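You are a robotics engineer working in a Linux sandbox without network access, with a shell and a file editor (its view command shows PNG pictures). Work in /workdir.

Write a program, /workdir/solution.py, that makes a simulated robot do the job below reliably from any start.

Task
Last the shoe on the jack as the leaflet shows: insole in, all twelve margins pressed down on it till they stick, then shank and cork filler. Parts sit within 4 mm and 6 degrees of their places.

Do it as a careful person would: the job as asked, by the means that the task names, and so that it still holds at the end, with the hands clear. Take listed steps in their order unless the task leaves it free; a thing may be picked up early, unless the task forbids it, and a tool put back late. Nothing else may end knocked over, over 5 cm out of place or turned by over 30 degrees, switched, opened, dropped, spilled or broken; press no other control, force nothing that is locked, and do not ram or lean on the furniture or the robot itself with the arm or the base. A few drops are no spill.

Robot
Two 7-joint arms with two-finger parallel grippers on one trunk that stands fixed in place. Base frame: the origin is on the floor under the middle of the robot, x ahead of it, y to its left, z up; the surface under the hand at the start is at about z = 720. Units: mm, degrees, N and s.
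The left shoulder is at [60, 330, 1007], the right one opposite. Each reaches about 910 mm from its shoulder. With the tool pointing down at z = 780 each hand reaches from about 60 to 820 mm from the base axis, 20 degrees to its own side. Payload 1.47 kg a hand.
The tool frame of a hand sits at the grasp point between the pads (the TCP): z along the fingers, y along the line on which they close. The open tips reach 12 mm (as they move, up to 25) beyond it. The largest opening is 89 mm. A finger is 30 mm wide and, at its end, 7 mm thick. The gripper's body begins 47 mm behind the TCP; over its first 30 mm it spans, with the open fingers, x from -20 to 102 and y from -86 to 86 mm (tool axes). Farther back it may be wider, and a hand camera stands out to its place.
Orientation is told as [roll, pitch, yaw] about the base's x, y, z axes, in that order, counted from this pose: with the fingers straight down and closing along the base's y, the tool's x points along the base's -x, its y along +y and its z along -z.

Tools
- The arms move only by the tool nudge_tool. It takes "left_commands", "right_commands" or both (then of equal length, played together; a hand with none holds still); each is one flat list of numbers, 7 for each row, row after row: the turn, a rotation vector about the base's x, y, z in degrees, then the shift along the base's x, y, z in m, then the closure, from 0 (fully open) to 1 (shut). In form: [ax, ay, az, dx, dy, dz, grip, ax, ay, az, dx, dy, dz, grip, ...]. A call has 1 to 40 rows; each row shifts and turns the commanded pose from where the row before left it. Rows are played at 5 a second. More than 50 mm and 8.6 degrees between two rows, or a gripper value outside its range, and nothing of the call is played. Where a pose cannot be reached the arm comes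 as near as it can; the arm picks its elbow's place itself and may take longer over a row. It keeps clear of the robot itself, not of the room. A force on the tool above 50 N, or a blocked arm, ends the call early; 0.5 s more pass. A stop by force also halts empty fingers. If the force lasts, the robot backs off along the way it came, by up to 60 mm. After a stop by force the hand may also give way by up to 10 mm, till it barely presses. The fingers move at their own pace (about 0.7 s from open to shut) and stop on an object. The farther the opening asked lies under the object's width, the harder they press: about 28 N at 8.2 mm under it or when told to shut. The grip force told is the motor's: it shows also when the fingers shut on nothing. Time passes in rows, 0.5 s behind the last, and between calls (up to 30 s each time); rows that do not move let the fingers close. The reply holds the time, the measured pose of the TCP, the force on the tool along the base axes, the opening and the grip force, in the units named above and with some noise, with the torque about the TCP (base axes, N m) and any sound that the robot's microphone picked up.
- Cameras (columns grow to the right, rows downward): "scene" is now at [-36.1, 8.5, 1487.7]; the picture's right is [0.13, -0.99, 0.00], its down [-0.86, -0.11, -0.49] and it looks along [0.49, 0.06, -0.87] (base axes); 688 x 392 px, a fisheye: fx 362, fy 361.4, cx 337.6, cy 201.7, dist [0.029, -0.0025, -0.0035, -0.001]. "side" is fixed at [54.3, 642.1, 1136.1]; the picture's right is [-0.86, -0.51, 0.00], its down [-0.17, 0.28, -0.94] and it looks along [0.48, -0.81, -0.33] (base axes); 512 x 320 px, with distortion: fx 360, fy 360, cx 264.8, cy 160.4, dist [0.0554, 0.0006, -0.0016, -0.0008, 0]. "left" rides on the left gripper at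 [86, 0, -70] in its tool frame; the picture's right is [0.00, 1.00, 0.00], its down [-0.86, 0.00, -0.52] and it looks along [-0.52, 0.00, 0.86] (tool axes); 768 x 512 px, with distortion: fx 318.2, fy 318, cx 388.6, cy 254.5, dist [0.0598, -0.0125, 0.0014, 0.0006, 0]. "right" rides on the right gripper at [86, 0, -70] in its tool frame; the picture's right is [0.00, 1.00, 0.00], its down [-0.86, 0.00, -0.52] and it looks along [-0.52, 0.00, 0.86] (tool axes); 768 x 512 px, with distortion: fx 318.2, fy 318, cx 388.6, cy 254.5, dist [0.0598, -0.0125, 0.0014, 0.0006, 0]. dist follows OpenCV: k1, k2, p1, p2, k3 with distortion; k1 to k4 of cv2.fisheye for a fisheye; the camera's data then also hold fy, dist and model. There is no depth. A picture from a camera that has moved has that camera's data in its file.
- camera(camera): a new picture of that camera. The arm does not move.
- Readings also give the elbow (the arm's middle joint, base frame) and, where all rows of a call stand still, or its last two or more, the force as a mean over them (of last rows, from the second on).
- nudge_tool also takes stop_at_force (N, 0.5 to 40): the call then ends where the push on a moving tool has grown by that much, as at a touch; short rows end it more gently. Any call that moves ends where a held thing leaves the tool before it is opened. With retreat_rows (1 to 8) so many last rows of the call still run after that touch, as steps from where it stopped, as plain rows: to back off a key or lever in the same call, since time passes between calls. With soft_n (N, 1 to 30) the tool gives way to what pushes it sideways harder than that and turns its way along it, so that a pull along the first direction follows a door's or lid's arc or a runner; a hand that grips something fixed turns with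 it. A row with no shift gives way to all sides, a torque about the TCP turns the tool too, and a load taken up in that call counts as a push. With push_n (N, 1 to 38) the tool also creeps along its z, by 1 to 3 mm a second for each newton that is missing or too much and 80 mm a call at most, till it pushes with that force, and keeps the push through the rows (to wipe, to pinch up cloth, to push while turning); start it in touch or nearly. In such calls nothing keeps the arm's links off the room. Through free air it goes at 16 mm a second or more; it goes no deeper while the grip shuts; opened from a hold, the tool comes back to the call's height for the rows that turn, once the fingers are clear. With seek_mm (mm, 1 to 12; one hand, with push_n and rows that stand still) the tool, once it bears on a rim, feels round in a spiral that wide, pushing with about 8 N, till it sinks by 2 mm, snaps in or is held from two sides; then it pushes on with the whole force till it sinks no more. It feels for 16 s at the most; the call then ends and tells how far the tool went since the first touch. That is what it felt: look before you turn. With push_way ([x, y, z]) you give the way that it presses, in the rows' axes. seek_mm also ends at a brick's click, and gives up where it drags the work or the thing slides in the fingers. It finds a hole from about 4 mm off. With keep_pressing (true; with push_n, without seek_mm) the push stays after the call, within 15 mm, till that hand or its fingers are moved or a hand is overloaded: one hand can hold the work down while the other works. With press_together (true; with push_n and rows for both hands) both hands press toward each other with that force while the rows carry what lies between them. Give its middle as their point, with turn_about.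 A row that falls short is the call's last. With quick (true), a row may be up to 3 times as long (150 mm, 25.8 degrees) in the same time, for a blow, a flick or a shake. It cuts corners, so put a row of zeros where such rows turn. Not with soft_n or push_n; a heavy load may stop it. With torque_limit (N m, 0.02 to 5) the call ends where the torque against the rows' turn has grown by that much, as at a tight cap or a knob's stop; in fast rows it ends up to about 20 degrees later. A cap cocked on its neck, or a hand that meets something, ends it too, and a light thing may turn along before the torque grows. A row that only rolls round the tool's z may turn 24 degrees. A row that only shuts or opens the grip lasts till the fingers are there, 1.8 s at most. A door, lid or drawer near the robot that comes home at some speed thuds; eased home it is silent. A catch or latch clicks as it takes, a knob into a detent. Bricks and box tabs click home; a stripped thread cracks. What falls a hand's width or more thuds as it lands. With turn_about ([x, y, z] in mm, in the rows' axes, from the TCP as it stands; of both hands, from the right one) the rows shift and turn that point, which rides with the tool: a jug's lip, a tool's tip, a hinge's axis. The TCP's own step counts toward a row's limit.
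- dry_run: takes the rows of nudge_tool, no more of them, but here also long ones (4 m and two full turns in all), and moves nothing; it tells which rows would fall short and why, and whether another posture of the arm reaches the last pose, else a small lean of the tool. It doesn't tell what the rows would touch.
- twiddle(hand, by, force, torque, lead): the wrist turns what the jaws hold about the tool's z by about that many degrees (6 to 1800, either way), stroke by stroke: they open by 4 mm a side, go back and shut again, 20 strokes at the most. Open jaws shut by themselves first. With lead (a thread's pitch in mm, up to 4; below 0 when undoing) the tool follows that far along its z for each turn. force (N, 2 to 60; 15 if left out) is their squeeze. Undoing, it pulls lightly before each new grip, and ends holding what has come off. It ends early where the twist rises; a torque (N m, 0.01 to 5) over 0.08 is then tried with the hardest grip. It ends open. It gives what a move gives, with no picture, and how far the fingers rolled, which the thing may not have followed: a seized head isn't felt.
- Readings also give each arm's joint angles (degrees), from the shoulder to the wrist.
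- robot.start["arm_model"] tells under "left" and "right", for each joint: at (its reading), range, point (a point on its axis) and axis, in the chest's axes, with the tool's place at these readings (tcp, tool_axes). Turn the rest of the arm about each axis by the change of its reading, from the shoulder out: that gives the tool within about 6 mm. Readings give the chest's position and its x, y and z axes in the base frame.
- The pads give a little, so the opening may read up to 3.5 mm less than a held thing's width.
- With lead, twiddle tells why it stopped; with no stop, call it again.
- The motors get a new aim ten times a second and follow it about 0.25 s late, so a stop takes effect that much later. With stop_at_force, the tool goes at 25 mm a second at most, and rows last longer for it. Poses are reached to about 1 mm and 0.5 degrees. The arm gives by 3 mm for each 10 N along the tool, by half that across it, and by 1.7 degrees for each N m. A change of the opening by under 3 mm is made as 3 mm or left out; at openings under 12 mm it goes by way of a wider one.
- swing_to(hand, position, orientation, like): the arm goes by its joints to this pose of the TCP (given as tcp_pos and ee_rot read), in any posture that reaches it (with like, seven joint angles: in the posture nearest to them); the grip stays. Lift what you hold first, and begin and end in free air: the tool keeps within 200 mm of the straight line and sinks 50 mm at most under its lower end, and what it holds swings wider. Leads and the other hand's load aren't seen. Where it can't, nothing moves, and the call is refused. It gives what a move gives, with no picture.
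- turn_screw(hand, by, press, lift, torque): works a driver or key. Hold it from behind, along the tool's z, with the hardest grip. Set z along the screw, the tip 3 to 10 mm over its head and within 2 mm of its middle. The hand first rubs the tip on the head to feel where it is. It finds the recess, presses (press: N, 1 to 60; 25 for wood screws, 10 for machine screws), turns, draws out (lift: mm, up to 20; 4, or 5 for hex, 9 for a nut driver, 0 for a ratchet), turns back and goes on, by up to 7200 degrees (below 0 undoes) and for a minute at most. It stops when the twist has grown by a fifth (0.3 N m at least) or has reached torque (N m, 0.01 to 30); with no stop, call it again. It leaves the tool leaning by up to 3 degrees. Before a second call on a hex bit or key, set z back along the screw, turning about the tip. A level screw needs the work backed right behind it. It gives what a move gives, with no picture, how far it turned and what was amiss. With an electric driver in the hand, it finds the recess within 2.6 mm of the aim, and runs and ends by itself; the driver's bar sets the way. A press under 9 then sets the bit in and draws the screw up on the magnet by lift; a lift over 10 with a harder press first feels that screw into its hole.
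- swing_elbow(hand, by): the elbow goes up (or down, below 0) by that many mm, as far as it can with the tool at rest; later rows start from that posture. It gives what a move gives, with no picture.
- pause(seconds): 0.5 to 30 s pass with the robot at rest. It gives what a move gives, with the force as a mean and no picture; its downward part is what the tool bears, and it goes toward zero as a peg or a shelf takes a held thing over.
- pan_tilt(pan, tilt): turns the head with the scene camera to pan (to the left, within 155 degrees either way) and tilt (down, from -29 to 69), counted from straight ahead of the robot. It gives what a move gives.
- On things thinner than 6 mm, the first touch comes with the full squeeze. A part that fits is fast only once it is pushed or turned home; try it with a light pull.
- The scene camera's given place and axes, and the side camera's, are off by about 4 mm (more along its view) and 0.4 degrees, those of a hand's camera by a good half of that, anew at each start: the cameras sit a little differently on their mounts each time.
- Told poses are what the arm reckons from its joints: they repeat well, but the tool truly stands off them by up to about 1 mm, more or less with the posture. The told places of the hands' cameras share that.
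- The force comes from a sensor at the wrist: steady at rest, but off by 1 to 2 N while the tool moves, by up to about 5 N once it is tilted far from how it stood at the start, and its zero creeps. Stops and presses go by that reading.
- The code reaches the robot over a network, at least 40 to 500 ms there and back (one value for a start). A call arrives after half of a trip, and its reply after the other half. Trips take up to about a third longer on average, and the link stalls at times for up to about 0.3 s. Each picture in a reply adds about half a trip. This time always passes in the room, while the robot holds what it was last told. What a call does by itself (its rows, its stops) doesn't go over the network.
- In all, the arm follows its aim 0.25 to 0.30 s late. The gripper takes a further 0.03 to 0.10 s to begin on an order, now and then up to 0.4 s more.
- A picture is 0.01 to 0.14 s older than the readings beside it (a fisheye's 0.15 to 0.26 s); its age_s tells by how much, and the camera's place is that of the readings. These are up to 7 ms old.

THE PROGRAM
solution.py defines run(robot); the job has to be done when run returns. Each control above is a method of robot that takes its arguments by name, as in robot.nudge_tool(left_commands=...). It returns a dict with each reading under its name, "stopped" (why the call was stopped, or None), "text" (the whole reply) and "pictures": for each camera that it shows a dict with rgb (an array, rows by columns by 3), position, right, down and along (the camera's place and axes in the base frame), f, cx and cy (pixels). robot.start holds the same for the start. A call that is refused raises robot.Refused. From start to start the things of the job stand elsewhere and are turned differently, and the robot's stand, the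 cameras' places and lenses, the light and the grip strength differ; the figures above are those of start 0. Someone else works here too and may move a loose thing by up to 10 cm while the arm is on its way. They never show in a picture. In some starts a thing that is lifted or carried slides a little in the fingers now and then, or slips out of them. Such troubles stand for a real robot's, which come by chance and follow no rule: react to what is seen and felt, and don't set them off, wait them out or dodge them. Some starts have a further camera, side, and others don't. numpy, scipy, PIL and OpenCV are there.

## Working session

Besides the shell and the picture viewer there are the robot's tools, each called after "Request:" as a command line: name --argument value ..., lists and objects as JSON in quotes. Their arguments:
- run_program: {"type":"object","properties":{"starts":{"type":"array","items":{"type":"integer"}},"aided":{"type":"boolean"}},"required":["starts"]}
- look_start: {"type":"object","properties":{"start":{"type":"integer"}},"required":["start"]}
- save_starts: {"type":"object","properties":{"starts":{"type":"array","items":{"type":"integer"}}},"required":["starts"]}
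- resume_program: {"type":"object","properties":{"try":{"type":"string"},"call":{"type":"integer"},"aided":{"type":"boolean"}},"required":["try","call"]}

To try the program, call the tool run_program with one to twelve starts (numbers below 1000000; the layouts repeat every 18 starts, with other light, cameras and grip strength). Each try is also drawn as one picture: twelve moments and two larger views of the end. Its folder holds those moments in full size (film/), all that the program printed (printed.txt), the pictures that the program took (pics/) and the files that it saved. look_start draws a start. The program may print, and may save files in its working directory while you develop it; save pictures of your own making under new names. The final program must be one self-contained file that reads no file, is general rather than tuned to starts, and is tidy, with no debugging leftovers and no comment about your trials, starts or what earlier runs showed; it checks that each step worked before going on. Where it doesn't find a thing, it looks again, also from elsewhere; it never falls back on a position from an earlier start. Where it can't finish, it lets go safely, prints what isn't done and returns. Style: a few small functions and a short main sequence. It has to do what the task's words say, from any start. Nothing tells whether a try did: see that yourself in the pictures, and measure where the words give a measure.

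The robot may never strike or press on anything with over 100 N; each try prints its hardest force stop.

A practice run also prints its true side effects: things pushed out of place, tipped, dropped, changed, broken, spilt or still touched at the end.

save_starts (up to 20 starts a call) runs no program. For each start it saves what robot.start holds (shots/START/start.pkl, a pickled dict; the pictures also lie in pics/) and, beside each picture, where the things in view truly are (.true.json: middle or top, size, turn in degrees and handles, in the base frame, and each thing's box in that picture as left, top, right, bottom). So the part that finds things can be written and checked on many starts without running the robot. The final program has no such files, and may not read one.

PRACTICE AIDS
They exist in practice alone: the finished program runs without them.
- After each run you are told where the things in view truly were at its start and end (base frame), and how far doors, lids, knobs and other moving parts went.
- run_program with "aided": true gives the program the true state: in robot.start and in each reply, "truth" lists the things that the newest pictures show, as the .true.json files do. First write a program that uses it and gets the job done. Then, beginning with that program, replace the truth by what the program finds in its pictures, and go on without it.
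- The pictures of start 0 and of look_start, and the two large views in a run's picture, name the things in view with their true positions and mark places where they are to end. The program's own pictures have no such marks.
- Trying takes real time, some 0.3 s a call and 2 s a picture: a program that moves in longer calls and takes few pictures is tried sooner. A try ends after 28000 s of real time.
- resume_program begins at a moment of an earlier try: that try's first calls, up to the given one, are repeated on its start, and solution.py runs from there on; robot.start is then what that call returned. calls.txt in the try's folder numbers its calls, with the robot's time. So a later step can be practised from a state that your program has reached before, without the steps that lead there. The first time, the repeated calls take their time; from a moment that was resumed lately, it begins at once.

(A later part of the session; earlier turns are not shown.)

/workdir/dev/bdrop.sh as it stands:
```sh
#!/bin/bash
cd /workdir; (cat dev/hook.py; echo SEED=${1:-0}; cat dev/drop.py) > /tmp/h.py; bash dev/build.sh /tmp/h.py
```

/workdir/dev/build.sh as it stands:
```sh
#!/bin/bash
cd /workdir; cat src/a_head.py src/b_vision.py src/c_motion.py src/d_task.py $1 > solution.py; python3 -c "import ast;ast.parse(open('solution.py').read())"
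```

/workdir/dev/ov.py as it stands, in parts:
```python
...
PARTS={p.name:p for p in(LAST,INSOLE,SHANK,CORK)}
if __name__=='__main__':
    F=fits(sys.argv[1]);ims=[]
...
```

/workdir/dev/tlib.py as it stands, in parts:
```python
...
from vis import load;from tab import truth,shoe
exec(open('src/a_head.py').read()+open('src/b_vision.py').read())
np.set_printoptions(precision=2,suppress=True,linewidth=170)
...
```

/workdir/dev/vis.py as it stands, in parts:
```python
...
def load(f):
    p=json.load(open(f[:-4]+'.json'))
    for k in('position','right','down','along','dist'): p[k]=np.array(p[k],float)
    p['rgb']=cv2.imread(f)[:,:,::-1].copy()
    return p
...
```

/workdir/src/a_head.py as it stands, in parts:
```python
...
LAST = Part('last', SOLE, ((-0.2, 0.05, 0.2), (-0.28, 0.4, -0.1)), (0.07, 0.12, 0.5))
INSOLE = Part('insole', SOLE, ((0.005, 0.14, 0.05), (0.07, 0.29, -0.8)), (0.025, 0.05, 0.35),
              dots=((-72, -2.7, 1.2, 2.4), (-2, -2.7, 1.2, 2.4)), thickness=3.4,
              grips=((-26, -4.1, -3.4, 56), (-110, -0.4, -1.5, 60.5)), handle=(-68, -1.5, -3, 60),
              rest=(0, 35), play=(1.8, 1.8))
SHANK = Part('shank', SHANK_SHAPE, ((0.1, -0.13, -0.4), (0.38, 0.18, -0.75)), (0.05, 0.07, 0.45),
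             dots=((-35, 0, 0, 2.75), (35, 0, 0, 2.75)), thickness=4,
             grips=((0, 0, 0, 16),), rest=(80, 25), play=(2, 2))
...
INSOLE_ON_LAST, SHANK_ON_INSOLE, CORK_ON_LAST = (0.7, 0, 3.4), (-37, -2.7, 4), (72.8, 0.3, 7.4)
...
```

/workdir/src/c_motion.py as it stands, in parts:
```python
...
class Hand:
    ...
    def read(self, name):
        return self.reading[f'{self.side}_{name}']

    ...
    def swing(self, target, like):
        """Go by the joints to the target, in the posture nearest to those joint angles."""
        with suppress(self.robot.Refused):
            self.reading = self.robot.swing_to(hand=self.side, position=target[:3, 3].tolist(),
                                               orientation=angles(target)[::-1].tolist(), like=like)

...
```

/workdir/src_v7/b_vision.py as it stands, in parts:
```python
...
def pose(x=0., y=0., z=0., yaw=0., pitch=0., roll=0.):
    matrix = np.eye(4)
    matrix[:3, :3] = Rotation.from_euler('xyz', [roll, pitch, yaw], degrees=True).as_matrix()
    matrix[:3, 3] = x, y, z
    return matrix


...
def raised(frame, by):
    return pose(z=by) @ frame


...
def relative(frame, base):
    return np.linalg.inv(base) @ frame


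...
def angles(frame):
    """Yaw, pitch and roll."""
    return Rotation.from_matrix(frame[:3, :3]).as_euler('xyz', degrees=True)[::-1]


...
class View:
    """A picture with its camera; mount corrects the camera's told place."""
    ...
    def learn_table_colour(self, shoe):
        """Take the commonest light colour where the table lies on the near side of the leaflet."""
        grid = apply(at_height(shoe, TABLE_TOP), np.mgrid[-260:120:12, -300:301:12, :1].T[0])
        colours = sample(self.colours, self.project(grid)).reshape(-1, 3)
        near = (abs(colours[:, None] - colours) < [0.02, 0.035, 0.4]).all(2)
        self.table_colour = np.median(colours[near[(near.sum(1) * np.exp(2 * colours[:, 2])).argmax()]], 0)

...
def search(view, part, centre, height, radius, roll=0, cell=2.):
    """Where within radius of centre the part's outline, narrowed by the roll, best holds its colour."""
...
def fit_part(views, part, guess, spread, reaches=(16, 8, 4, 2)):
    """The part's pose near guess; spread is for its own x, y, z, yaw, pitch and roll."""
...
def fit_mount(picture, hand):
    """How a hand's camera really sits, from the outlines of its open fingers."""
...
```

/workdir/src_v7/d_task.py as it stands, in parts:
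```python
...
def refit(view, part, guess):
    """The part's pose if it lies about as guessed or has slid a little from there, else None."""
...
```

View /tmp/b.png

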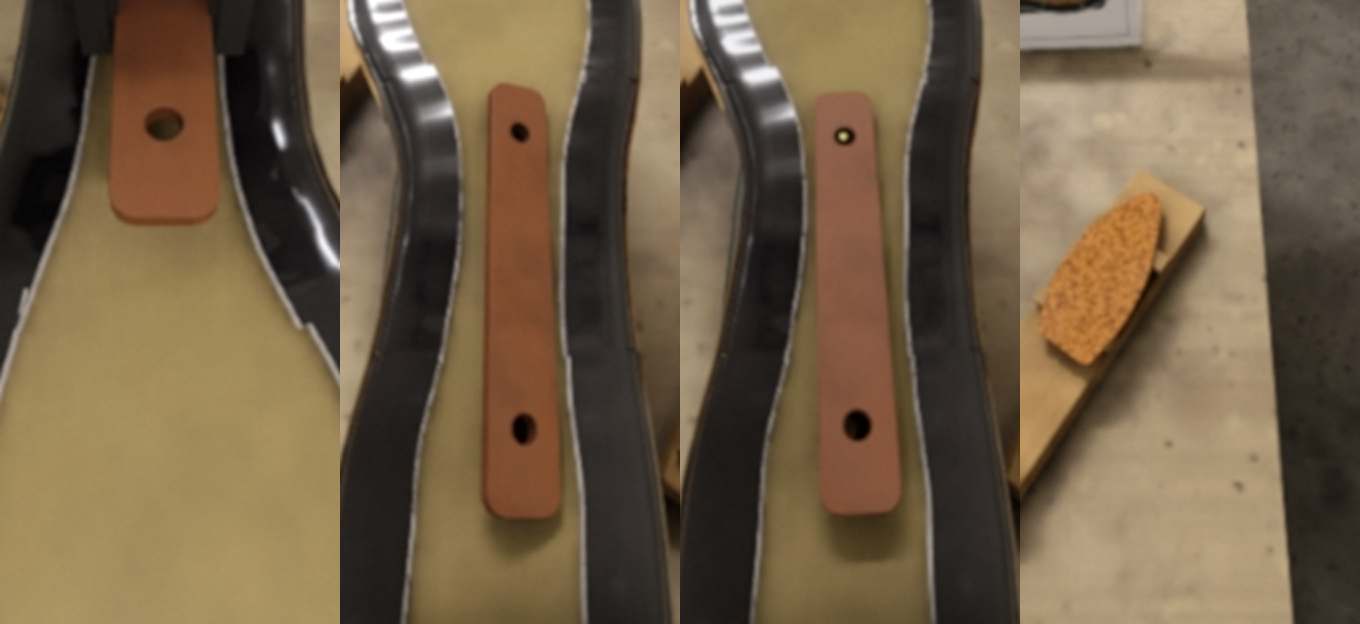

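```bash
cd /workdir && grep -n camera runs/054_start80019/calls.txt | awk '{printf "%s ",$1}' | sed 's/[0-9]*://g'; echo; ls runs/054_start80019/pics/*.png | xargs -n1 basename | tr '\n' ' '; cat > dev/t_off.py <<'EOF'
import sys,json,numpy as np
from PIL import Image
sys.path.insert(0,'/workdir')
exec(''.join(open(f'/workdir/src/{n}.py').read() for n in('a_head','b_vision','c_motion','d_task')))
np.set_printoptions(precision=2,suppress=True,linewidth=200)
def par(M): return np.r_[M[:3,3],angles(M)]
def pic(d,n):
    j=json.load(open(f'{d}/pics/{n}.json'));j['rgb']=np.array(Image.open(f'{d}/pics/{n}.png').convert('RGB'));j.setdefault('f',j.get('fx'));return j
def handframe(j):
    p=np.array(j['position']); r,dn,al=(np.array(j[k]) for k in('right','down','along'))
    a=np.arctan2(.52,.86);a=np.radians(31);tx=-np.cos(a)*dn-np.sin(a)*al; tz=-np.sin(a)*dn+np.cos(a)*al
    F=np.eye(4);F[:3]=np.column_stack([-tx,r,-tz,p-86*tx+70*tz]);return F
if __name__=='__main__':
    d='/workdir/runs/054_start80019';rough=pose(562.5,25,834)
    j=pic(d,'010_right');print(par(handframe(j)));mount,s=fit_mount(j,handframe(j));v=View(j);v.learn_table_colour(rough);tc=v.table_colour
    V=lambda n:View(pic(d,n+'_right'),mount,tc)
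    shoe,s=fit_part([V('017')],LAST,rough,(4,4,.01,3,.01,.01));print('shoe',par(shoe),s)
    ins,s=fit_part([V('176')],INSOLE._replace(outline=None),shoe@pose(z=3.4),(2,2,.01,.7,.01,.01),(12,6,3,2));print('insole',par(ins),s)
    T=ins@pose(*SHANK_ON_INSOLE);print('target',par(T))
    for n,g in(('201',raised(T,50)),('204',raised(T,16)),('216',T),('226',T)):
        r=refit(V(n),SHANK,g);print(n,par(relative(r,T)),fit_part([V(n)],SHANK,r,(3,3,2,3,2,2))[1],'hand',par(handframe(pic(d,n+'_right'))))
    import pickle;print(repr(dict(mount=par(mount).round(3).tolist(),tc=tc.round(4).tolist(),shoe=par(shoe).round(2).tolist(),place=par(relative(T,shoe)).round(2).tolist())))
EOF
python3 dev/t_off.py
```

```text
5 8 11 14 19 22 25 28 31 34 38 43 45 48 50 56 85 112 145 148 151 154 157 161 166 168 171 173 184 193 196 199 202 206 211 213 216 218 230 
000_left.png 000_right.png 000_scene.png 000_side.png 006_scene.png 010_right.png 013_right.png 017_right.png 023_left.png 026_left.png 029_left.png 033_scene.png 036_left.png 039_left.png 045_left.png 051_left.png 054_left.png 057_left.png 060_left.png 067_left.png 103_right.png 134_right.png 173_right.png 176_right.png 179_scene.png 182_right.png 185_right.png 190_right.png 196_right.png 198_right.png 201_right.png 204_right.png 216_right.png 226_right.png 230_scene.png 233_right.png 236_right.png 240_right.png 246_right.png 248_right.png 251_right.png 253_right.png 266_right.png [ 584.18  -88.61 1030.91   -0.04   -0.14    0.05]
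shoe [562.66  25.44 834.    -0.1   -0.     0.  ] 0.7583333333333333
insole [561.4   25.9  837.4   -0.46  -0.     0.  ] 0.7083333333333334
target [524.38  23.5  841.4   -0.46  -0.     0.  ]
201 [-0.38 -0.95 50.06 -0.02 -0.49  0.69] 0.7638888888888888 hand [522.09  22.65 904.   179.46   0.81   0.86]
204 [-0.2  -0.32 17.38 -0.07  0.11 -1.98] 0.7986111111111112 hand [522.59  23.5  871.56 179.42   0.25   1.94]
216 [ 0.06 -3.92  1.23 -0.37 -0.49  5.23] 0.8888888888888888 hand [560.89  23.59 920.71  -0.49  -0.08  -0.06]
226 [ 0.5  -0.89  1.72  1.4   2.77 -0.86] 0.9166666666666666 hand [560.49  24.15 921.49  -0.91  -0.33   0.09]
{'mount': [0.86, 1.071, 1.248, -0.044, -0.046, -0.136], 'tc': [0.12229999899864197, 0.2134000062942505, 5.059199810028076], 'shoe': [562.66, 25.44, 834.0, -0.1, -0.0, 0.0], 'place': [-38.28, -2.0, 7.4, -0.36, 0.0, 0.0]}
```

```bash
cd /workdir && python3 - <<'EOF'
import glob,re
for f in sorted(glob.glob('runs/04[012]_*/log.txt')+glob.glob('runs/052_*/log.txt')+glob.glob('runs/03[349]_*/log.txt')):
    t=open(f).read()
    for m in re.finditer(r'plan (\w+) (-?\d+) 180 shift (\S+).*clear (\S+)',t):
        rest=t[m.end():]; name=re.search(r'(?:took|recognise) (insole|shank|cork filler)',rest).group(1)
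        rest=rest[rest.index(f'put {name}'):]; rest=rest[:rest.index('settle')]
        print(f[5:-8],int(f.split('start')[1].split('/')[0])%18,name,m.groups(),[re.sub(' +',' ',r) for r in re.findall(rf'refit {name} (\[[^\]]*\])',rest)])
EOF
sed -n 168,196p runs/054_start80019/calls.txt | awk '{printf "%s:%s:%s ",$1,$2,substr($4,1,1)}'
```

```text
039_start20007 9 shank ('right', '0', 'None', '9.8') ['[ 1.4 0. -1.2 0.5 -0.2 -0.5]']
168:262.3:c 169:265.2:n 170:266.9:n 171:266.9:c 172:271.2:n 173:271.2:c 174:275.5:n 175:276.7:n 176:278.1:n 177:279.5:n 178:282.3:n 179:285.0:n 180:287.6:n 181:288.8:n 182:288.9:d 183:294.4:n 184:294.5:c 185:300.3:n 186:303.1:n 187:305.8:n 188:308.4:n 189:310.4:n 190:311.6:n 191:311.7:d 192:317.9:n 193:317.9:c 194:321.4:n 195:322.6:s 196:322.7:c 
```

```bash
cd /workdir; md5sum solution.py /tmp/final_v7.py; cat src/d_task.py
```

```text
c3b2265043c8189343944480bab18439  solution.py
c3b2265043c8189343944480bab18439  /tmp/final_v7.py


# ---------------------------------------------------------------- finding things

class Bench:
    """The robot's hands and what is known of the shoe and the rests."""

    def __init__(self, robot):
        self.robot = robot
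        self.left, self.right = self.hands = Hand(robot, 'left'), Hand(robot, 'right')
        self.shoe, self.shoe_top = None, HINGE + 23
        self.rest, self.rest_slid = None, np.zeros(3)

    def use(self, hand):
        """Make way for this hand."""
        for other in self.hands:
            if other is not hand and not other.park():
                raise Unfinished(f'the {other.side} hand does not get out of the way')
        return hand

    def hands_for(self, frame):
        """Both hands, first the one on the side of the shoe where the frame lies."""
        return self.hands if relative(frame, self.shoe)[1, 3] > 20 else self.hands[::-1]

    def outward(self, frame):
        """The level direction away from the jack on the frame's side."""
        return self.shoe[:3, 1] * np.sign(relative(frame, self.shoe)[1, 3])

    def note_rest(self, part, found):
        """Learn where a rest stands from the part that lies on it as it was laid out."""
        middle, half_width = part.rest
        self.rest = Block(at_height(levelled(found) @ pose(x=middle), REST_BOARD), (130, half_width))

    def rest_leeway(self):
        """How much farther the rest may be slid."""
        return 0 if self.rest is None else REST_TRAVEL - np.linalg.norm(self.rest_slid)

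    def blocks(self):
        """What stands in the way on the table: the jack's base, and the rest that is in use."""
        return [Block(at_height(self.shoe, JACK_BASE), (130, 46)), *filter(None, [self.rest])]

    def overview(self, part, centre, height, radius):
        """Where the head's camera sees the part, roughly."""
        self.use(None)
        view = View(self.robot.camera(camera='scene')['pictures']['scene'])
        view.learn_table_colour(pose(500, 0))
        return search(view, part, centre, height, radius)


def measure_last(hand, rough):
    """The last's pose as this hand sees it, or None."""
    hand.calibrate(rough)
    view = hand.look_from(apply(rough, [-110, 0, 0]), LOOK_HEIGHT, heading(rough))
    score, guess = search(view, LAST, rough[:2, 3], LAST_TOP, 60)
    if score < 0.3:
        return None
    view = hand.look_from(apply(guess, [-132, 0, 0]), 960, heading(guess))
    found, share = fit_part([view], LAST, guess, (4, 4, .01, 3, .01, .01))
    return found if share > 0.45 else None


def find_shoe(bench):
    for pan in (None, 0, -25, 25):
        if pan is not None:
            bench.robot.pan_tilt(pan=pan, tilt=55)
        score, rough = bench.overview(LAST, (500, 0), LAST_TOP, 400)
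        if score < 0.25:
            continue
        for hand in bench.right, bench.left:
            bench.shoe = hand.shoe = measure_last(bench.use(hand), rough)
        if all(hand.shoe is not None for hand in bench.hands):
            return
    raise Unfinished('the last was not found')


def recognise(views, part, centre):
    """The face of the part that is up (itself or its upturned twin) and its pose, or None."""
    best, best_share = None, 0.5
    for roll, level in product((0, 55), (REST_BATTENS, TABLE_TOP, HINGE)):
        for face in [part] if part is SHANK else [part, upturned(part)]:
            score, guess = search(views[0], face, centre, level + part.thickness + roll / 5, 200, roll)
            for way in {roll, -roll} if score > 0.15 else ():
                found, share = fit_part(views, face, guess @ pose(roll=way),
                                        (6, 6, 8, 4, 6, 10), (12, 6, 3, 2))
                if share > best_share and tilt(found) < 85:
                    best, best_share = (face, found), share
        if best_share > 0.9:
            break
    return best


def look_for(bench, part, place):
    """Recognise the part in two pictures of that place."""
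    hand = bench.use(bench.hands_for(place)[0])
    spots = [place[:2, 3] + bench.shoe[:2, 1] * outward * hand.sign - [100, 0] for outward in (35, 130)]
    return recognise([hand.look_from(spot, LOOK_HEIGHT) for spot in spots], part, place[:2, 3])


def locate(bench, part, near):
    """Look for the part where it was last, where the head sees it, then round the jack."""
    def places():
        if near is not None:
            yield near
        yield bench.overview(part, bench.shoe[:2, 3], REST_BATTENS + part.thickness, 330)[1]
        for along, across in product((0, -170, 120), (-130, 130)):
            yield bench.shoe @ pose(along, across)

    for place in places():
        seen = look_for(bench, part, place)
        if seen is not None and distance(seen[1], place) > 80:
            seen = look_for(bench, part, seen[1])
        if seen is not None:
            return seen
    raise Unfinished(f'the {part.name} was not found')


def refit(view, part, guess):
    """The part's pose if it lies about as guessed or has slid a little from there, else None."""
    best, best_share = fit_part([view], part, guess, (3, 3, 2, 3, 2, 2))
    for slip in pose(-10), pose(10), pose(z=-7), pose(pitch=-10), pose(pitch=10), pose(-20), pose(20):
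        if best_share < 0.85:
            found, share = fit_part([view], part, guess @ slip, (5, 3, 4, 3, 5, 2), (24, 12, 6, 3, 2))
            if share > best_share + 0.05:
                best, best_share = found, share
    return best if best_share > 0.35 else None


# ---------------------------------------------------------------- making room for the gripper

def on_shoe(found):
    return found[2, 3] > LAST_TOP - 10


def on_rest(part, found):
    heights = apply(found, rim(part.outline)[0])[:, 2] - part.thickness
    return np.ptp(heights) < 9 and abs(heights.mean() - REST_BATTENS) < 5


def grasp(found, grip, turn):
    """The hand's frame for a grip from the heel (turn 0) or from the toe (180), the fingers upright."""
    x, y, yaw, width = grip
    spot = found @ pose(x, y, 0, yaw + turn)
    yaw, pitch, _ = angles(spot)
    lower_edge = spot[2, 3] - abs(spot[2, 1]) * width / 2
    edge = pose(*spot[:2, 3], lower_edge, yaw, pitch * (abs(pitch) > 5))
    return edge @ pose(z=finger_length(width) - GRIP_DEPTH)


def clearance(bench, frame, opening):
    """The gap between the shoe's outline and those parts of the gripper that go below its top."""
    knuckle = np.interp(opening, [8, 30, 64, OPEN], [56, 65, 78.5, 86])
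    boxes = [(0, 15, opening / 2 + 8, -8), (0, 9, knuckle, 40), (0, 37, 52, 47),
             (-52, 53, 22, 65), (30, 30, 35, 80)]
    points = apply(frame, np.vstack([SQUARE * [long, wide, 0] + [x, 0, z] for x, long, wide, z in boxes]))
    low = apply(np.linalg.inv(bench.shoe), points[points[:, 2] < bench.shoe_top])
    return min((-cv2.pointPolygonTest(np.float32(SOLE), (x, y), True) for x, y, _ in low), default=99)


def has_room(bench, found, grip, turn, spare):
    """Whether the gripper keeps off the shoe, and its fingers off what stands higher than the part."""
    frame, opening = grasp(found, grip, turn), grip[3] + 7
    fingers = apply(frame, SQUARE * [15, opening / 2 + 8, 0] + [0, 0, GRIP_DEPTH - finger_length(opening)])
    higher = [block for block in bench.blocks() if block.frame[2, 3] > fingers[:, 2].mean() - 3]
    return (all(gap(fingers, block) > spare for block in higher)
            and clearance(bench, frame, opening) > spare + (10 if bench.shoe_top > HINGE + 10 else 4))


def can_slide(bench, part, found, shift):
    """Whether the part may be slid that far: on its rest, with its rest, or over the free table."""
    def keeps_off(points, block, by):
        return gap(points + shift, block) > min(gap(points, block) - 1, by)

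    if on_rest(part, found):
        if part.name == INSOLE.name:
            middle = Block(bench.rest.frame, (45, 20))
            return gap(found[:3, 3] + shift, middle) <= max(gap(found[:3, 3], middle), 0)
        board = apply(bench.rest.frame, SQUARE * [*bench.rest.size, 0])
        return (np.linalg.norm(bench.rest_slid + shift) < REST_TRAVEL
                and keeps_off(board, bench.blocks()[0], 5))
    edge = apply(found, rim(part.outline)[0])
    beside = [Block(bench.shoe @ pose(*at), (200, 400))
              for at in ((-390, 0), (0, 635), (0, -635), (380, 0))]
    return (all(keeps_off(edge, block, -3) for block in bench.blocks() + beside[3:])
            and all(keeps_off(found[:3, 3], block, 0) for block in beside[:3]))


def trapped(bench, part, found):
    """Whether the part has fallen between the jack and a rest that may still be slid away."""
    return (bench.rest_leeway() > 8 and not on_rest(part, found)
            and (bench.rest.frame - found)[:3, 3] @ bench.outward(found) > 0
            and gap(apply(found, rim(part.outline)[0]), bench.rest) < 30)


def slides(bench, part, found):
    """The shifts that sliding the part can give, the shortest first, each with its first stretch."""
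    downhill = found[:2, 2] @ bench.shoe[:2, :2] * (tilt(found) > 15)
    queue, seen = [] if trapped(bench, part, found) else [(0, (0, 0), None)], {(0, 0)}
    while queue:
        _, cell, stretch = heappop(queue)
        shift = 5 * bench.shoe[:3, :2] @ cell
        if can_slide(bench, part, found, shift):
            stretch = shift if np.linalg.norm(shift) < 60 else stretch
            yield shift, stretch
            for near in set(product(*((at - 1, at, at + 1) for at in cell))) - seen:
                seen.add(near)
                heappush(queue, (np.hypot(*near) - downhill @ near, near, stretch))


def plan(bench, part, found, place, stuck):
    """A hand, a grip that reaches both part and place, and the slide that has to come first, if any."""
    @lru_cache
    def reaches(hand, grip, turn):
        take, give = (grasp(at, grip, turn) @ pose(yaw=-4 * hand.sign) for at in (found, hand.shoe @ place))
        return hand.reaches(at_height(take, TRAVEL_HEIGHT), take, at_height(give, TRAVEL_HEIGHT), give)

    grips = part.grips[:1] if stuck and not on_rest(part, found) else part.grips
    options = [(grip, turn) for turn in (0, 180) for grip in grips]
    must_slide = stuck or tilt(found) > 28
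    for hand in map(bench.use, bench.hands_for(found)):
        for option in options:
            free = on_shoe(found) or not must_slide and has_room(bench, found, *option, 0)
            if free and reaches(hand, *option):
                return hand, option, None
        for shift, stretch in slides(bench, part, found):
            for option in options if np.linalg.norm(shift) > 12 * must_slide else ():
                if has_room(bench, pose(*shift) @ found, *option, 5) and reaches(hand, *option):
                    return hand, option, stretch
    return None


def rub(hand, touch, force, motion=None, step=3):
    """Press with the shut fingertips at the touch, and take what lies there along by the motion."""
    hand.opening = 0
    if hand.travel(at_height(touch, TRAVEL_HEIGHT)) and hand.feel(raised(touch, 15)):
        if not hand.feel(raised(touch, -8), step=1.5, force=1.5):
            hand.press(force)
            if motion is not None:
                hand.drag(motion @ hand.frame(), force, step)
    hand.rise()


def slide_home(hand, found, target, yaw):
    """Slide and turn a part that lies on the shoe to the target."""
    motion = at_height(target, found[2, 3]) @ np.linalg.inv(levelled(found))
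    rub(hand, touching(found[:3, 3], yaw), 2.5, motion, step=1)


def slide(bench, hand, spot, shift, force):
    """Slide the thing whose top and heading the spot gives, leaning the hand away from the shoe.

    A hand that has to lean far is turned crosswise, so that its knuckles stay above the rest.
    """
    lengthwise = product((0, 10, 20), (wrap(heading(spot), 180), heading(bench.shoe)))
    crosswise = product((25, 32, 40), [heading(bench.shoe) + 90 * hand.sign])
    for lean, yaw in (*lengthwise, *crosswise):
        touch = touching(spot[:3, 3], hand.easy_yaw(yaw), bench.outward(spot), lean)
        way = [pose(*by * shift) @ touch for by in (0, 0.5, 1)]
        clear = min(clearance(bench, at, 0) for at in way) > 9
        if clear and hand.reaches(at_height(touch, TRAVEL_HEIGHT), *way):
            return rub(hand, touch, force, pose(*shift))
    raise Unfinished('a part lies too near the jack')


def slide_rest(bench, hand, shift):
    slide(bench, hand, bench.rest.frame, shift, 8)
    bench.rest = Block(pose(*0.8 * shift) @ bench.rest.frame, bench.rest.size)
    bench.rest_slid = bench.rest_slid + shift


def make_room(bench, hand, part, found, shift):
    """Slide the part by the shift; a filler that lies on its rest goes along with the rest."""
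    if part.name == INSOLE.name:
        slide(bench, hand, found @ pose(x=-37), shift, 3)
    elif on_rest(part, found):
        slide_rest(bench, hand, shift)
    else:
        slide(bench, hand, found, shift, 3)


def widen_gap(bench, part):
    """Slide the rest away from the jack as far as it may go, to free a part that lies between them."""
    if bench.rest_leeway() < 8:
        raise Unfinished(f'the gripper finds no way to the {part.name}')
    hand = bench.use(bench.hands_for(bench.rest.frame)[0])
    slide_rest(bench, hand, bench.rest_leeway() * bench.outward(bench.rest.frame))


# ---------------------------------------------------------------- picking and placing

def in_hand(hand, part, held):
    """The held part's pose in the hand, measured anew; None if it is gone or has swung away."""
    seen = refit(hand.view(), part, hand.frame() @ held) if hand.holds() else None
    return None if seen is None else relative(seen, hand.frame())


def reach_down(hand, target, width):
    """Lower the open fingers beside a part of that width; False if they don't get below its top."""
    hand.feel(raised(target, 20), step=4)
    if hand.feel(target, step=2, force=3):
        return True
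    touch, length = hand.frame(), finger_length(hand.opening)
    hand.move(raised(touch, finger_length(width) - length))  # the fingers lengthen as they shut
    return touch[2, 3] < max(target[2, 3] + GRIP_DEPTH - 2, TABLE_TOP + length + 2)


def take(hand, part, found, grip, turn):
    """Grip the part and lift it; its pose in the hand, or None with the hand empty."""
    hand.opening, over = grip[3] + 7, raised(grasp(found, grip, turn), 32)
    if not (hand.travel(at_height(over, TRAVEL_HEIGHT)) and hand.feel(over, 5)):
        return None
    seen = refit(hand.view(), part, found)
    if seen is None or distance(seen, found) > 6 or not reach_down(hand, grasp(seen, grip, turn), grip[3]):
        return None
    hand.grip(grip[3] - 10)
    hand.taken_from, held = hand.frame(), relative(seen, hand.frame())
    for height, step in ((hand.frame()[2, 3] + 20, 5), (TRAVEL_HEIGHT, 25)):
        hand.move(at_height(hand.taken_from, height), step=step)
        held = in_hand(hand, part, held)
        if held is None:
            hand.feel(raised(hand.taken_from, 1), step=3)
            hand.let_go()
            break
    return held


def hand_over(giver, taker, part, held, turn):
    """Pass a part that is held face down to the other hand; its pose in that hand, or None."""
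    meeting, askew = pose(400, 0, 1050), np.degrees(np.arctan2(-held[1, 2], held[2, 2]))
    if not giver.travel(meeting @ pose(pitch=22, roll=-90 * giver.sign - askew / 2), step=25):
        return None
    x, y, yaw, width = part.handle
    grip, taker.opening = pose(x, y, finger_length(width) - GRIP_DEPTH, yaw + turn), width + 20
    face = giver.frame() @ held @ pose(z=-part.thickness, roll=180)
    away = face @ grip @ pose(z=130)
    arrived = taker.travel(away) and taker.feel(face @ grip @ pose(z=32), 5)
    face = refit(taker.view(), part, face) if arrived else None
    if face is not None and taker.feel(face @ grip, step=2):
        taker.grip(width - 10)
    if not taker.holds():
        taker.grip(width + 20)
        taker.move(away, step=15)
        return None
    held = relative(face, taker.frame())
    giver.grip(giver.opening + 30)
    giver.move(giver.frame() @ pose(z=130), step=15)
    return held if giver.park() and taker.move(meeting, step=25) else None


def pick(bench, part, place, near):
    """Find the part and take it; the hand, and the part's pose in that hand.

    A part on the shoe that the fingers can't get hold of is slid to its place; the pose is then None.
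    """
    misses = 0
    for _ in range(20):
        face, found = locate(bench, part, near)
        rest_unknown = near is None or bench.rest is None or gap(found[:3, 3], bench.rest) > 0
        if rest_unknown and on_rest(part, found):
            bench.note_rest(part, found)
        way, near = plan(bench, face, found, place, stuck=misses > 1), found
        if way is None:
            widen_gap(bench, part)
            continue
        hand, (grip, turn), shift = way
        if shift is not None:
            make_room(bench, hand, face, found, shift)
            misses = 0
            continue
        if misses > 1 and on_shoe(found) and face is part:
            slide_home(hand, found, hand.shoe @ place, heading(hand.frame()))
            return hand, None
        held = take(hand, face, found, grip, turn)
        misses += held is None
        if held is not None and face is not part:
            giver, hand = hand, bench.left if hand is bench.right else bench.right
            held = hand_over(giver, hand, part, held, turn)
            if held is None:
                bench.use(giver).put_back()
        if held is not None:
            return hand, held
    raise Unfinished(f'the {part.name} could not be picked up')


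def put(hand, part, held, place):
    """Bring the held part down over its place and let it go; False if it is lost on the way."""
    target = raised(hand.shoe @ place, 12 if part is INSOLE else 0)
    over = raised(target, 75 if part is INSOLE else 50)
    hand.move(at_height(levelled(hand.frame() @ held), over[2, 3]) @ np.linalg.inv(held), step=25)
    if not hand.move(over @ np.linalg.inv(held), step=25) and hand.holds():
        raise Unfinished(f'the way to the shoe is blocked for the {part.name}')
    for height, step in ((16, 4), (0, 1)):
        seen = in_hand(hand, part, held)
        held = held if seen is None else seen
        if not (hand.holds() and hand.feel(raised(target, height) @ np.linalg.inv(held), step, force=2)):
            break
    kept = hand.holds()
    hand.let_go()
    return kept


def inspect(hand, part, target):
    """The part's pose counted from the target, or None if it does not lie about there."""
    heel = part.outline[:, 0].min()
    view = hand.look_from(apply(target, [heel, 0, 0]), 900 - 0.42 * heel, heading(target))
    seen = refit(view, part, target)
    if seen is None or distance(seen, target) > 6:
        seen = refit(view, part, search(view, part, target[:2, 3], target[2, 3], 20)[1])
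    if seen is None or distance(seen, target) > 20 or tilt(seen) > (8 if part is INSOLE else 40):
        return None
    error = relative(seen, target)
    return error if abs(error[2, 3]) < 7 and abs(heading(error)) < 20 else None


def close_enough(error, play, turn):
    lies_flat = error[2, 3] < 2 and tilt(error) < 8
    return lies_flat and np.linalg.norm(error[:2, 3] / play) < 1 and abs(heading(error)) < turn


def settle(hand, part, place):
    """Check the part in the shoe and slide it to its place; False if it has to be taken again."""
    target, yaw = hand.shoe @ place, heading(hand.frame())
    if part is not INSOLE:
        rub(hand, touching(target[:3, 3], yaw), 4)
    error, slack = inspect(hand, part, target), 0.4
    for _ in range(5):
        if error is None or close_enough(error, part.play, 2.5):
            break
        way = -error[:2, 3] / (np.linalg.norm(error[:2, 3]) + 1e-6)
        slide_home(hand, target @ error, target @ pose(*way * slack), yaw)
        error = inspect(hand, part, target)
        if error is not None:
            slack = np.clip(slack - error[:2, 3] @ way, 0, 2.5)
    return error is not None and close_enough(error, 3, 4.5)


def lay(bench, part, place):
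    """Lay the part in its place, which is told in the last's frame."""
    near = None
    for _ in range(5):
        hand, held = pick(bench, part, place, near)
        if (held is None or put(hand, part, held, place)) and settle(hand, part, place):
            return
        near = hand.frame()
    raise Unfinished(f'the {part.name} is not in its place')


# ---------------------------------------------------------------- the job

def hinge_frame(shoe, margin):
    return shoe @ pose(*margin[:2], HINGE - LAST_TOP, margin[2])


def fold(hand, margin):
    """Sweep a margin inward with the shut fingertips and press it down; False if out of reach."""
    hinge = hinge_frame(hand.shoe, margin)
    across = wrap(margin[2], 180)
    yaw = hand.easy_yaw(heading(hand.shoe) + (across if abs(across) < 45 else 0))
    side = hand.shoulder - hinge[:2, 3]
    for lean in (0, 8, 14, 20, 26):
        tool = touching(np.zeros(3), yaw, side, lean)
        front = (apply(tool, FINGERTIPS) @ hinge[:3, 1]).max()
        path = [pose(*apply(hinge, [0, inward, up])) @ tool
                for inward, up in ((-17 - front, 35), (-17 - front, 12), (-front, 12), (9, 6), (9, 35))]
        if hand.reaches(*path):
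            break
    else:
        return False
    hand.opening = 0
    if hand.move(at_height(hand.frame(), max(path[0][2, 3], hand.frame()[2, 3])), path[0]):
        if hand.move(*path[1:4], step=5, stop_at_force=8):
            hand.feel(raised(path[3], -8), step=1.5, force=2)
            hand.press(10)
        hand.move(at_height(hand.frame(), path[4][2, 3]), step=15)
    return True


def standing_margins(hand, margins):
    """The margins beside which the insole still shows."""
    middle = np.mean([x for x, _, _ in margins.values()])
    view = hand.look_from(apply(hand.shoe, [max(middle - 70, -132), 0, 0]), 930, heading(hand.shoe))
    likeness = view.likeness(INSOLE)
    patch = np.array([[(along, inward, 3) for along in range(-6, 7, 2)] for inward in range(8, 13)])
    return [name for name, margin in margins.items()
            if sample(likeness, view.project(apply(hinge_frame(hand.shoe, margin), patch))).mean() > 0.15]


def last_margins(bench):
    for margins in MARGINS:
        standing = list(margins)
        for _ in range(3):
            for name in standing:
                if not any(fold(bench.use(hand), margins[name]) for hand in (bench.right, bench.left)):
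                    raise Unfinished(f'the {name} margin is out of reach')
            standing = standing_margins(bench.use(bench.right), margins)
            if not standing:
                break
        else:
            raise Unfinished(f'margins that do not stick: {", ".join(standing)}')
    bench.shoe_top = HINGE + 4


def find_rivets(hand):
    """The seated insole's pose in the last's frame, measured by its rivets."""
    insole = hand.shoe @ pose(z=INSOLE.thickness)
    for along in (-90, -110, -75):
        view = hand.look_from(apply(insole, [along, 0, 0]), 890, heading(insole))
        found, share = fit_part([view], INSOLE._replace(outline=None), insole,
                                (2, 2, .01, .7, .01, .01), (12, 6, 3, 2))
        if share > 0.5:
            return relative(found, hand.shoe)
    raise Unfinished('the rivets were not found')


def lay_insole(bench):
    lay(bench, INSOLE, pose(*INSOLE_ON_LAST))
    bench.rest, bench.rest_slid = None, np.zeros(3)


def lay_shank(bench):
    lay(bench, SHANK, find_rivets(bench.use(bench.right)) @ pose(*SHANK_ON_INSOLE))


def lay_cork(bench):
    lay(bench, CORK, pose(*CORK_ON_LAST))


def run(robot):
    bench = Bench(robot)
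    steps = {'insole': lay_insole, 'margins': last_margins, 'shank': lay_shank, 'cork filler': lay_cork}
    try:
        find_shoe(bench)
        for name, step in list(steps.items()):
            step(bench)
            del steps[name]
    except (Unfinished, robot.Refused) as reason:
        print(f'Not done: {", ".join(steps)} ({reason})')
    for hand in bench.hands:
        hand.put_back()
        hand.park()
```

```bash
cd /workdir; cat src/a_head.py src/c_motion.py
```

```text
"""Last a shoe on the jack: insole, twelve margins, shank, cork filler.

Units are mm, degrees and N. A pose is a 4 x 4 matrix in the base frame. A part's
frame lies in its top face, x toward the toe. A hand's frame lies at the TCP and is
parallel to the base frame while the fingers point down and close along y.
"""
from collections import namedtuple
from contextlib import suppress
from functools import lru_cache
from heapq import heappop, heappush
from itertools import product

import cv2
import numpy as np
from scipy.optimize import least_squares
from scipy.spatial.transform import Rotation

TABLE_TOP, JACK_BASE, REST_BOARD, REST_BATTENS, LAST_TOP, HINGE = 720, 730, 740, 750, 834, 837
SAFE_HEIGHT, TRAVEL_HEIGHT, LOOK_HEIGHT = 890, 925, 1030
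OPEN, GRIP_DEPTH, REST_TRAVEL = 88.7, 12, 44
PARKED_JOINTS = [44, -51, -30, 135, -23, 91, -157]
STRAIGHT_ELBOW = 26  # joint 4 reads less than this only at the arm's full stretch

SOLE = np.array([
    (-141, -2.5), (-138, -13.5), (-132.7, -20.6), (-125.2, -25.6), (-113.7, -29.2), (-89.8, -31.2),
    (-44.7, -29.8), (-14.8, -32.1), (-2.3, -34.4), (20.2, -39.9), (42.2, -42.9), (54.2, -43.4),
    (73.2, -41.4), (86.7, -38.7), (105.3, -31.3), (127.8, -19.8), (136, -14.1), (141, -7.7),
    (141, 12.3), (136.2, 21), (124.7, 28.6), (109.3, 35.9), (97.8, 39.8), (85.8, 42.5),
    (72.8, 43.3), (57.8, 43), (43.3, 40.8), (20.2, 30.8), (5.2, 25.6), (-13.3, 21.7), (-28.3, 22.2),
    (-50.3, 24.5), (-73.8, 29), (-91.8, 30.1), (-113.3, 29.6), (-122.8, 27.4), (-132.3, 21.8),
    (-138.2, 13.8), (-141, 4.5)])
CORK_SHAPE = np.array([
    (-48.8, -17.1), (-47, -20.5), (-44.5, -22), (-29.7, -23.7), (-18, -23.9), (-1.2, -22.4),
    (9.5, -20.2), (28.5, -12.2), (45.8, -2.8), (48.5, 0.1), (49, 5.9), (46, 9.9), (32, 17),
    (13.3, 23.3), (0.5, 24.1), (-14.2, 23.8), (-24, 22.8), (-45.5, 13.2), (-48.7, 9.4)])
SHANK_SHAPE = np.array([(-50, -4), (-46, -8), (46, -8), (50, -4),
                        (50, 4), (46, 8), (-46, 8), (-50, 4)], float)

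# colours: the ends of the part's range, as log red/green, log green/blue and log brightness
#   counted from the table's; spread: how far they stray.
# dots: (x, y, z, radius) of rivets or holes.
# grips: (x, y, yaw, width) of places where its edges run about parallel.
# handle: a further grip, by which the other hand can take it over.
# rest: the middle of its rest, counted along the part, and that rest's half width.
# play: how far it may lie off its place, along and across, before it is slid there.
Part = namedtuple('Part', 'name outline colours spread dots thickness grips handle rest play',
                  defaults=[(), 0, (), None, None, None])
LAST = Part('last', SOLE, ((-0.2, 0.05, 0.2), (-0.28, 0.4, -0.1)), (0.07, 0.12, 0.5))
INSOLE = Part('insole', SOLE, ((0.005, 0.14, 0.05), (0.07, 0.29, -0.8)), (0.025, 0.05, 0.35),
              dots=((-72, -2.7, 1.2, 2.4), (-2, -2.7, 1.2, 2.4)), thickness=3.4,
              grips=((-26, -4.1, -3.4, 56), (-110, -0.4, -1.5, 60.5)), handle=(-68, -1.5, -3, 60),
              rest=(0, 35), play=(1.8, 1.8))
SHANK = Part('shank', SHANK_SHAPE, ((0.1, -0.13, -0.4), (0.38, 0.18, -0.75)), (0.05, 0.07, 0.45),
             dots=((-35, 0, 0, 2.75), (35, 0, 0, 2.75)), thickness=4,
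             grips=((0, 0, 0, 16),), rest=(80, 25), play=(2, 2))
CORK = Part('cork filler', CORK_SHAPE, ((0.24, 0.35, -0.08), (0.39, 0.5, -1.05)), (0.05, 0.1, 0.35),
            thickness=4, grips=((-7, 0, 2.6, 47),), handle=(28, 2.5, 2, 42),
            rest=(-67, 25), play=(1.8, 1.2))

# Where the parts are laid. Folding the toe margins pushes the insole back a little.
INSOLE_ON_LAST, SHANK_ON_INSOLE, CORK_ON_LAST = (0.7, 0, 3.4), (-37, -2.7, 4), (72.8, 0.3, 7.4)

# A level rectangle: the frame in the middle of its top, and its half length and half width.
Block = namedtuple('Block', 'frame size')

# The margins in the leaflet's order: the middle of the hinge and its heading, inward to its left.
MARGINS = (
    {'toe tip': (142.5, 3, 90), 'inner toe': (111.6, 36, 157.6), 'outer toe': (111.6, -30, 26)},
    {'inner ball': (50.5, 44, 190.4), 'outer ball': (51.6, -45, 0.6),
     'inner waist': (-19.5, 27, 184), 'outer waist': (-19.5, -36, -7.5)},
    {'inner quarter': (-83.5, 31, 175.4), 'outer quarter': (-83.8, -33, -0.6),
     'inner heel corner': (-126.5, 28, 207.3), 'outer heel corner': (-126.5, -27, -28.1),
     'heel back': (-142.8, 0, -90)})

SQUARE = np.array([(x, y, 0) for x, y in product(np.linspace(-1, 1, 13), repeat=2)
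                   if 1 in (abs(x), abs(y))])

# The corners of the shut fingertips, in the hand's frame.
FINGERTIPS = np.array([(x, y, -25) for x in (-15, 15) for y in (-7, 7)])

# The straight edges of the open right-side finger against what lies behind it, in the hand's frame.
FINGER_EDGES = np.array([
    (13.96, -44.35, 22.29, 13.98, -44.35, -8.35), (9.29, -44.35, -10.84, -10.81, -44.35, -10.9),
    (-15, -47.2, -11.27, -15, -51.27, -11.24), (-15, -52.26, -8.75, -15, -52.27, 4.58),
    (-14, -53.91, 6.95, -14, -54.02, 26.57), (-17, -52.55, 29.46, -17, -55.13, 30.04)]).reshape(-1, 2, 3)


# ---------------------------------------------------------------- motion

class Unfinished(Exception):
    """A step that could not be done."""


def finger_length(opening):
    """How far the fingertips reach beyond the TCP."""
    return np.interp(opening, [0, 17, 35, 53, 71, OPEN], [25, 25.3, 24.4, 22.3, 18.4, 12])


def touching(spot, yaw, side=(1, 0), lean=0):
    """The frame of a hand that leans to that side and has its shut fingertips on the spot."""
    axis = np.array([-side[1], side[0], 0]) / np.hypot(*side[:2])
    tool = pose(yaw=yaw)
    tool[:3, :3] = Rotation.from_rotvec(axis * lean, degrees=True).as_matrix() @ tool[:3, :3]
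    corners = apply(tool, FINGERTIPS)
    return pose(*spot - np.average(corners, 0, np.exp(-corners[:, 2]))) @ tool


class Hand:
    """One arm with its gripper and camera, and the last's pose as this hand measures it."""

    def __init__(self, robot, side):
        self.robot, self.side, self.reading = robot, side, robot.start
        self.sign = 1 if side == 'left' else -1
        self.shoulder = np.array([60, 330 * self.sign])
        self.opening, self.taken_from = OPEN, None
        self.mount, self.table_colour, self.shoe = np.eye(4), None, None

    def read(self, name):
        return self.reading[f'{self.side}_{name}']

    def frame(self):
        return pose(*self.read('tcp_pos'), *self.read('ee_rot')[::-1])

    def easy_yaw(self, yaw):
        """The yaw, kept away from the end of the wrist's range."""
        return self.sign * max(self.sign * wrap(yaw), -20)

    def nearer(self, frame, by):
        """The frame, shifted level toward the shoulder."""
        way = self.shoulder - frame[:2, 3]
        return pose(*by * way / np.linalg.norm(way)) @ frame

    def coordinates(self, frame):
        """Position, yaw, pitch and roll, with the yaw within the range that the wrist can turn."""
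        yaw, pitch, roll = angles(frame)
        middle = 105 * self.sign
        return np.r_[frame[:3, 3], middle + wrap(yaw - middle), pitch, roll]

    def rows(self, targets, step, turn):
        rows, here = [], self.frame()
        for target in targets:
            start, end = self.coordinates(here), self.coordinates(target)
            count = max(np.linalg.norm((end - start)[:3]) / step, abs(end - start)[3:].sum() / turn, 1)
            for point in np.linspace(start, end, int(np.ceil(count)) + 1)[1:]:
                there = pose(*point)
                rotation = Rotation.from_matrix(there[:3, :3] @ here[:3, :3].T).as_rotvec(degrees=True)
                rows.append([*rotation, *(there - here)[:3, 3] / 1000])
                here = there
        return rows

    def commands(self, rows):
        closure = 1 - self.opening / OPEN
        return {f'{self.side}_commands': [float(value) for row in rows for value in (*row, closure)]}

    def reaches(self, *targets):
        """Whether the hand gets through the targets with some reach to spare."""
        rows = self.rows([self.nearer(target, -12) for target in targets], 2000, 100)
        return 'every row is in reach' in self.robot.dry_run(**self.commands(rows))

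    def swing(self, target, like):
        """Go by the joints to the target, in the posture nearest to those joint angles."""
        with suppress(self.robot.Refused):
            self.reading = self.robot.swing_to(hand=self.side, position=target[:3, 3].tolist(),
                                               orientation=angles(target)[::-1].tolist(), like=like)

    def move(self, *targets, step=45, rest=0, **options):
        """Go through the targets by step mm a row, then stand for rest rows; False if cut short."""
        rows = self.rows(targets, step, 8) + [[0] * 6] * rest
        for first in range(0, len(rows), 40):
            self.reading = self.robot.nudge_tool(**self.commands(rows[first:first + 40]), **options)
            joints = self.read('joint angles')
            if joints[3] < STRAIGHT_ELBOW:  # rows can't bend an elbow that has gone past straight
                self.swing(raised(self.nearer(self.frame(), 45), 20), [*joints[:3], 70, *joints[4:]])
                return False
            if self.reading['stopped'] or any('out of reach' in key for key in self.reading):
                return False
        return True

    def is_free(self):
        """Whether the last move met nothing and ended higher than the shoe."""
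        return not self.reading['stopped'] and self.frame()[2, 3] > SAFE_HEIGHT

    def travel(self, target, step=45):
        """Go up, across above the shoe, and down to the target; False if cut short."""
        up, over = (at_height(frame, max(frame[2, 3], TRAVEL_HEIGHT)) for frame in (self.frame(), target))
        if self.move(up, over, target, step=step):
            return True
        return self.is_free() and self.move(over, target, step=step)

    def rise(self, step=25):
        self.move(at_height(self.frame(), TRAVEL_HEIGHT), step=step)

    def feel(self, target, step=4, force=4):
        """Go slowly to the target; False if something is touched on the way."""
        return self.move(target, step=step, stop_at_force=force)

    def press(self, force):
        self.move(rest=10, push_n=force, push_way=[0, 0, -1])

    def drag(self, target, force, step):
        """Go to the target while pressing down with that force; stop where something is in the way."""
        self.move(target, step=step, rest=2, push_n=force, push_way=[0, 0, -1], stop_at_force=14)

    def grip(self, opening):
        self.opening = min(max(opening, 0), OPEN)
        self.move(rest=2)

    def holds(self):
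        return 2.5 < self.read('gripper_width') - self.opening < 13

    def let_go(self):
        self.grip(self.opening + 15)
        self.taken_from = None
        self.rise(step=15)

    def put_back(self):
        """Set a held part down where it was taken from."""
        if self.taken_from is not None and self.holds() and self.travel(raised(self.taken_from, 40), 25):
            self.feel(self.taken_from, step=3, force=3)
            self.let_go()

    def park(self):
        """Go to the hand's own side of the bench, the elbow outward; False if it does not get there."""
        home = pose(330, 350 * self.sign, 1060)
        if np.allclose(self.read('joint angles'), PARKED_JOINTS, atol=5):
            return True
        if self.travel(home) or self.travel(home) or self.is_free():
            self.swing(home, PARKED_JOINTS)
        return distance(self.frame(), home) < 30

    def view(self):
        picture = self.robot.camera(camera=self.side)['pictures'][self.side]
        return View(picture, self.mount, self.table_colour)

    def look_from(self, spot, height, yaw=0):
        """A view with the TCP at that height and the camera as near above the spot as it gets."""
        wanted = pose(*spot[:2], height, self.easy_yaw(yaw)) @ pose(x=86)
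        frames = [self.nearer(wanted, by) for by in range(0, 200, 20)]
        self.opening = OPEN
        self.travel(next(filter(self.reaches, frames), wanted))
        return self.view()

    def calibrate(self, shoe):
        """Learn the camera's mount and the table's colour from a picture beside the shoe."""
        for along in (-60, 0, -120):
            view = self.look_from(apply(shoe, [along, 110 * self.sign, 0]), LOOK_HEIGHT)
            mount, share = fit_mount(view.picture, self.frame())
            if share > 0.6:
                view.learn_table_colour(shoe)
                self.mount, self.table_colour = mount, view.table_colour
                return
        raise Unfinished(f'the {self.side} camera does not show its fingers')
```

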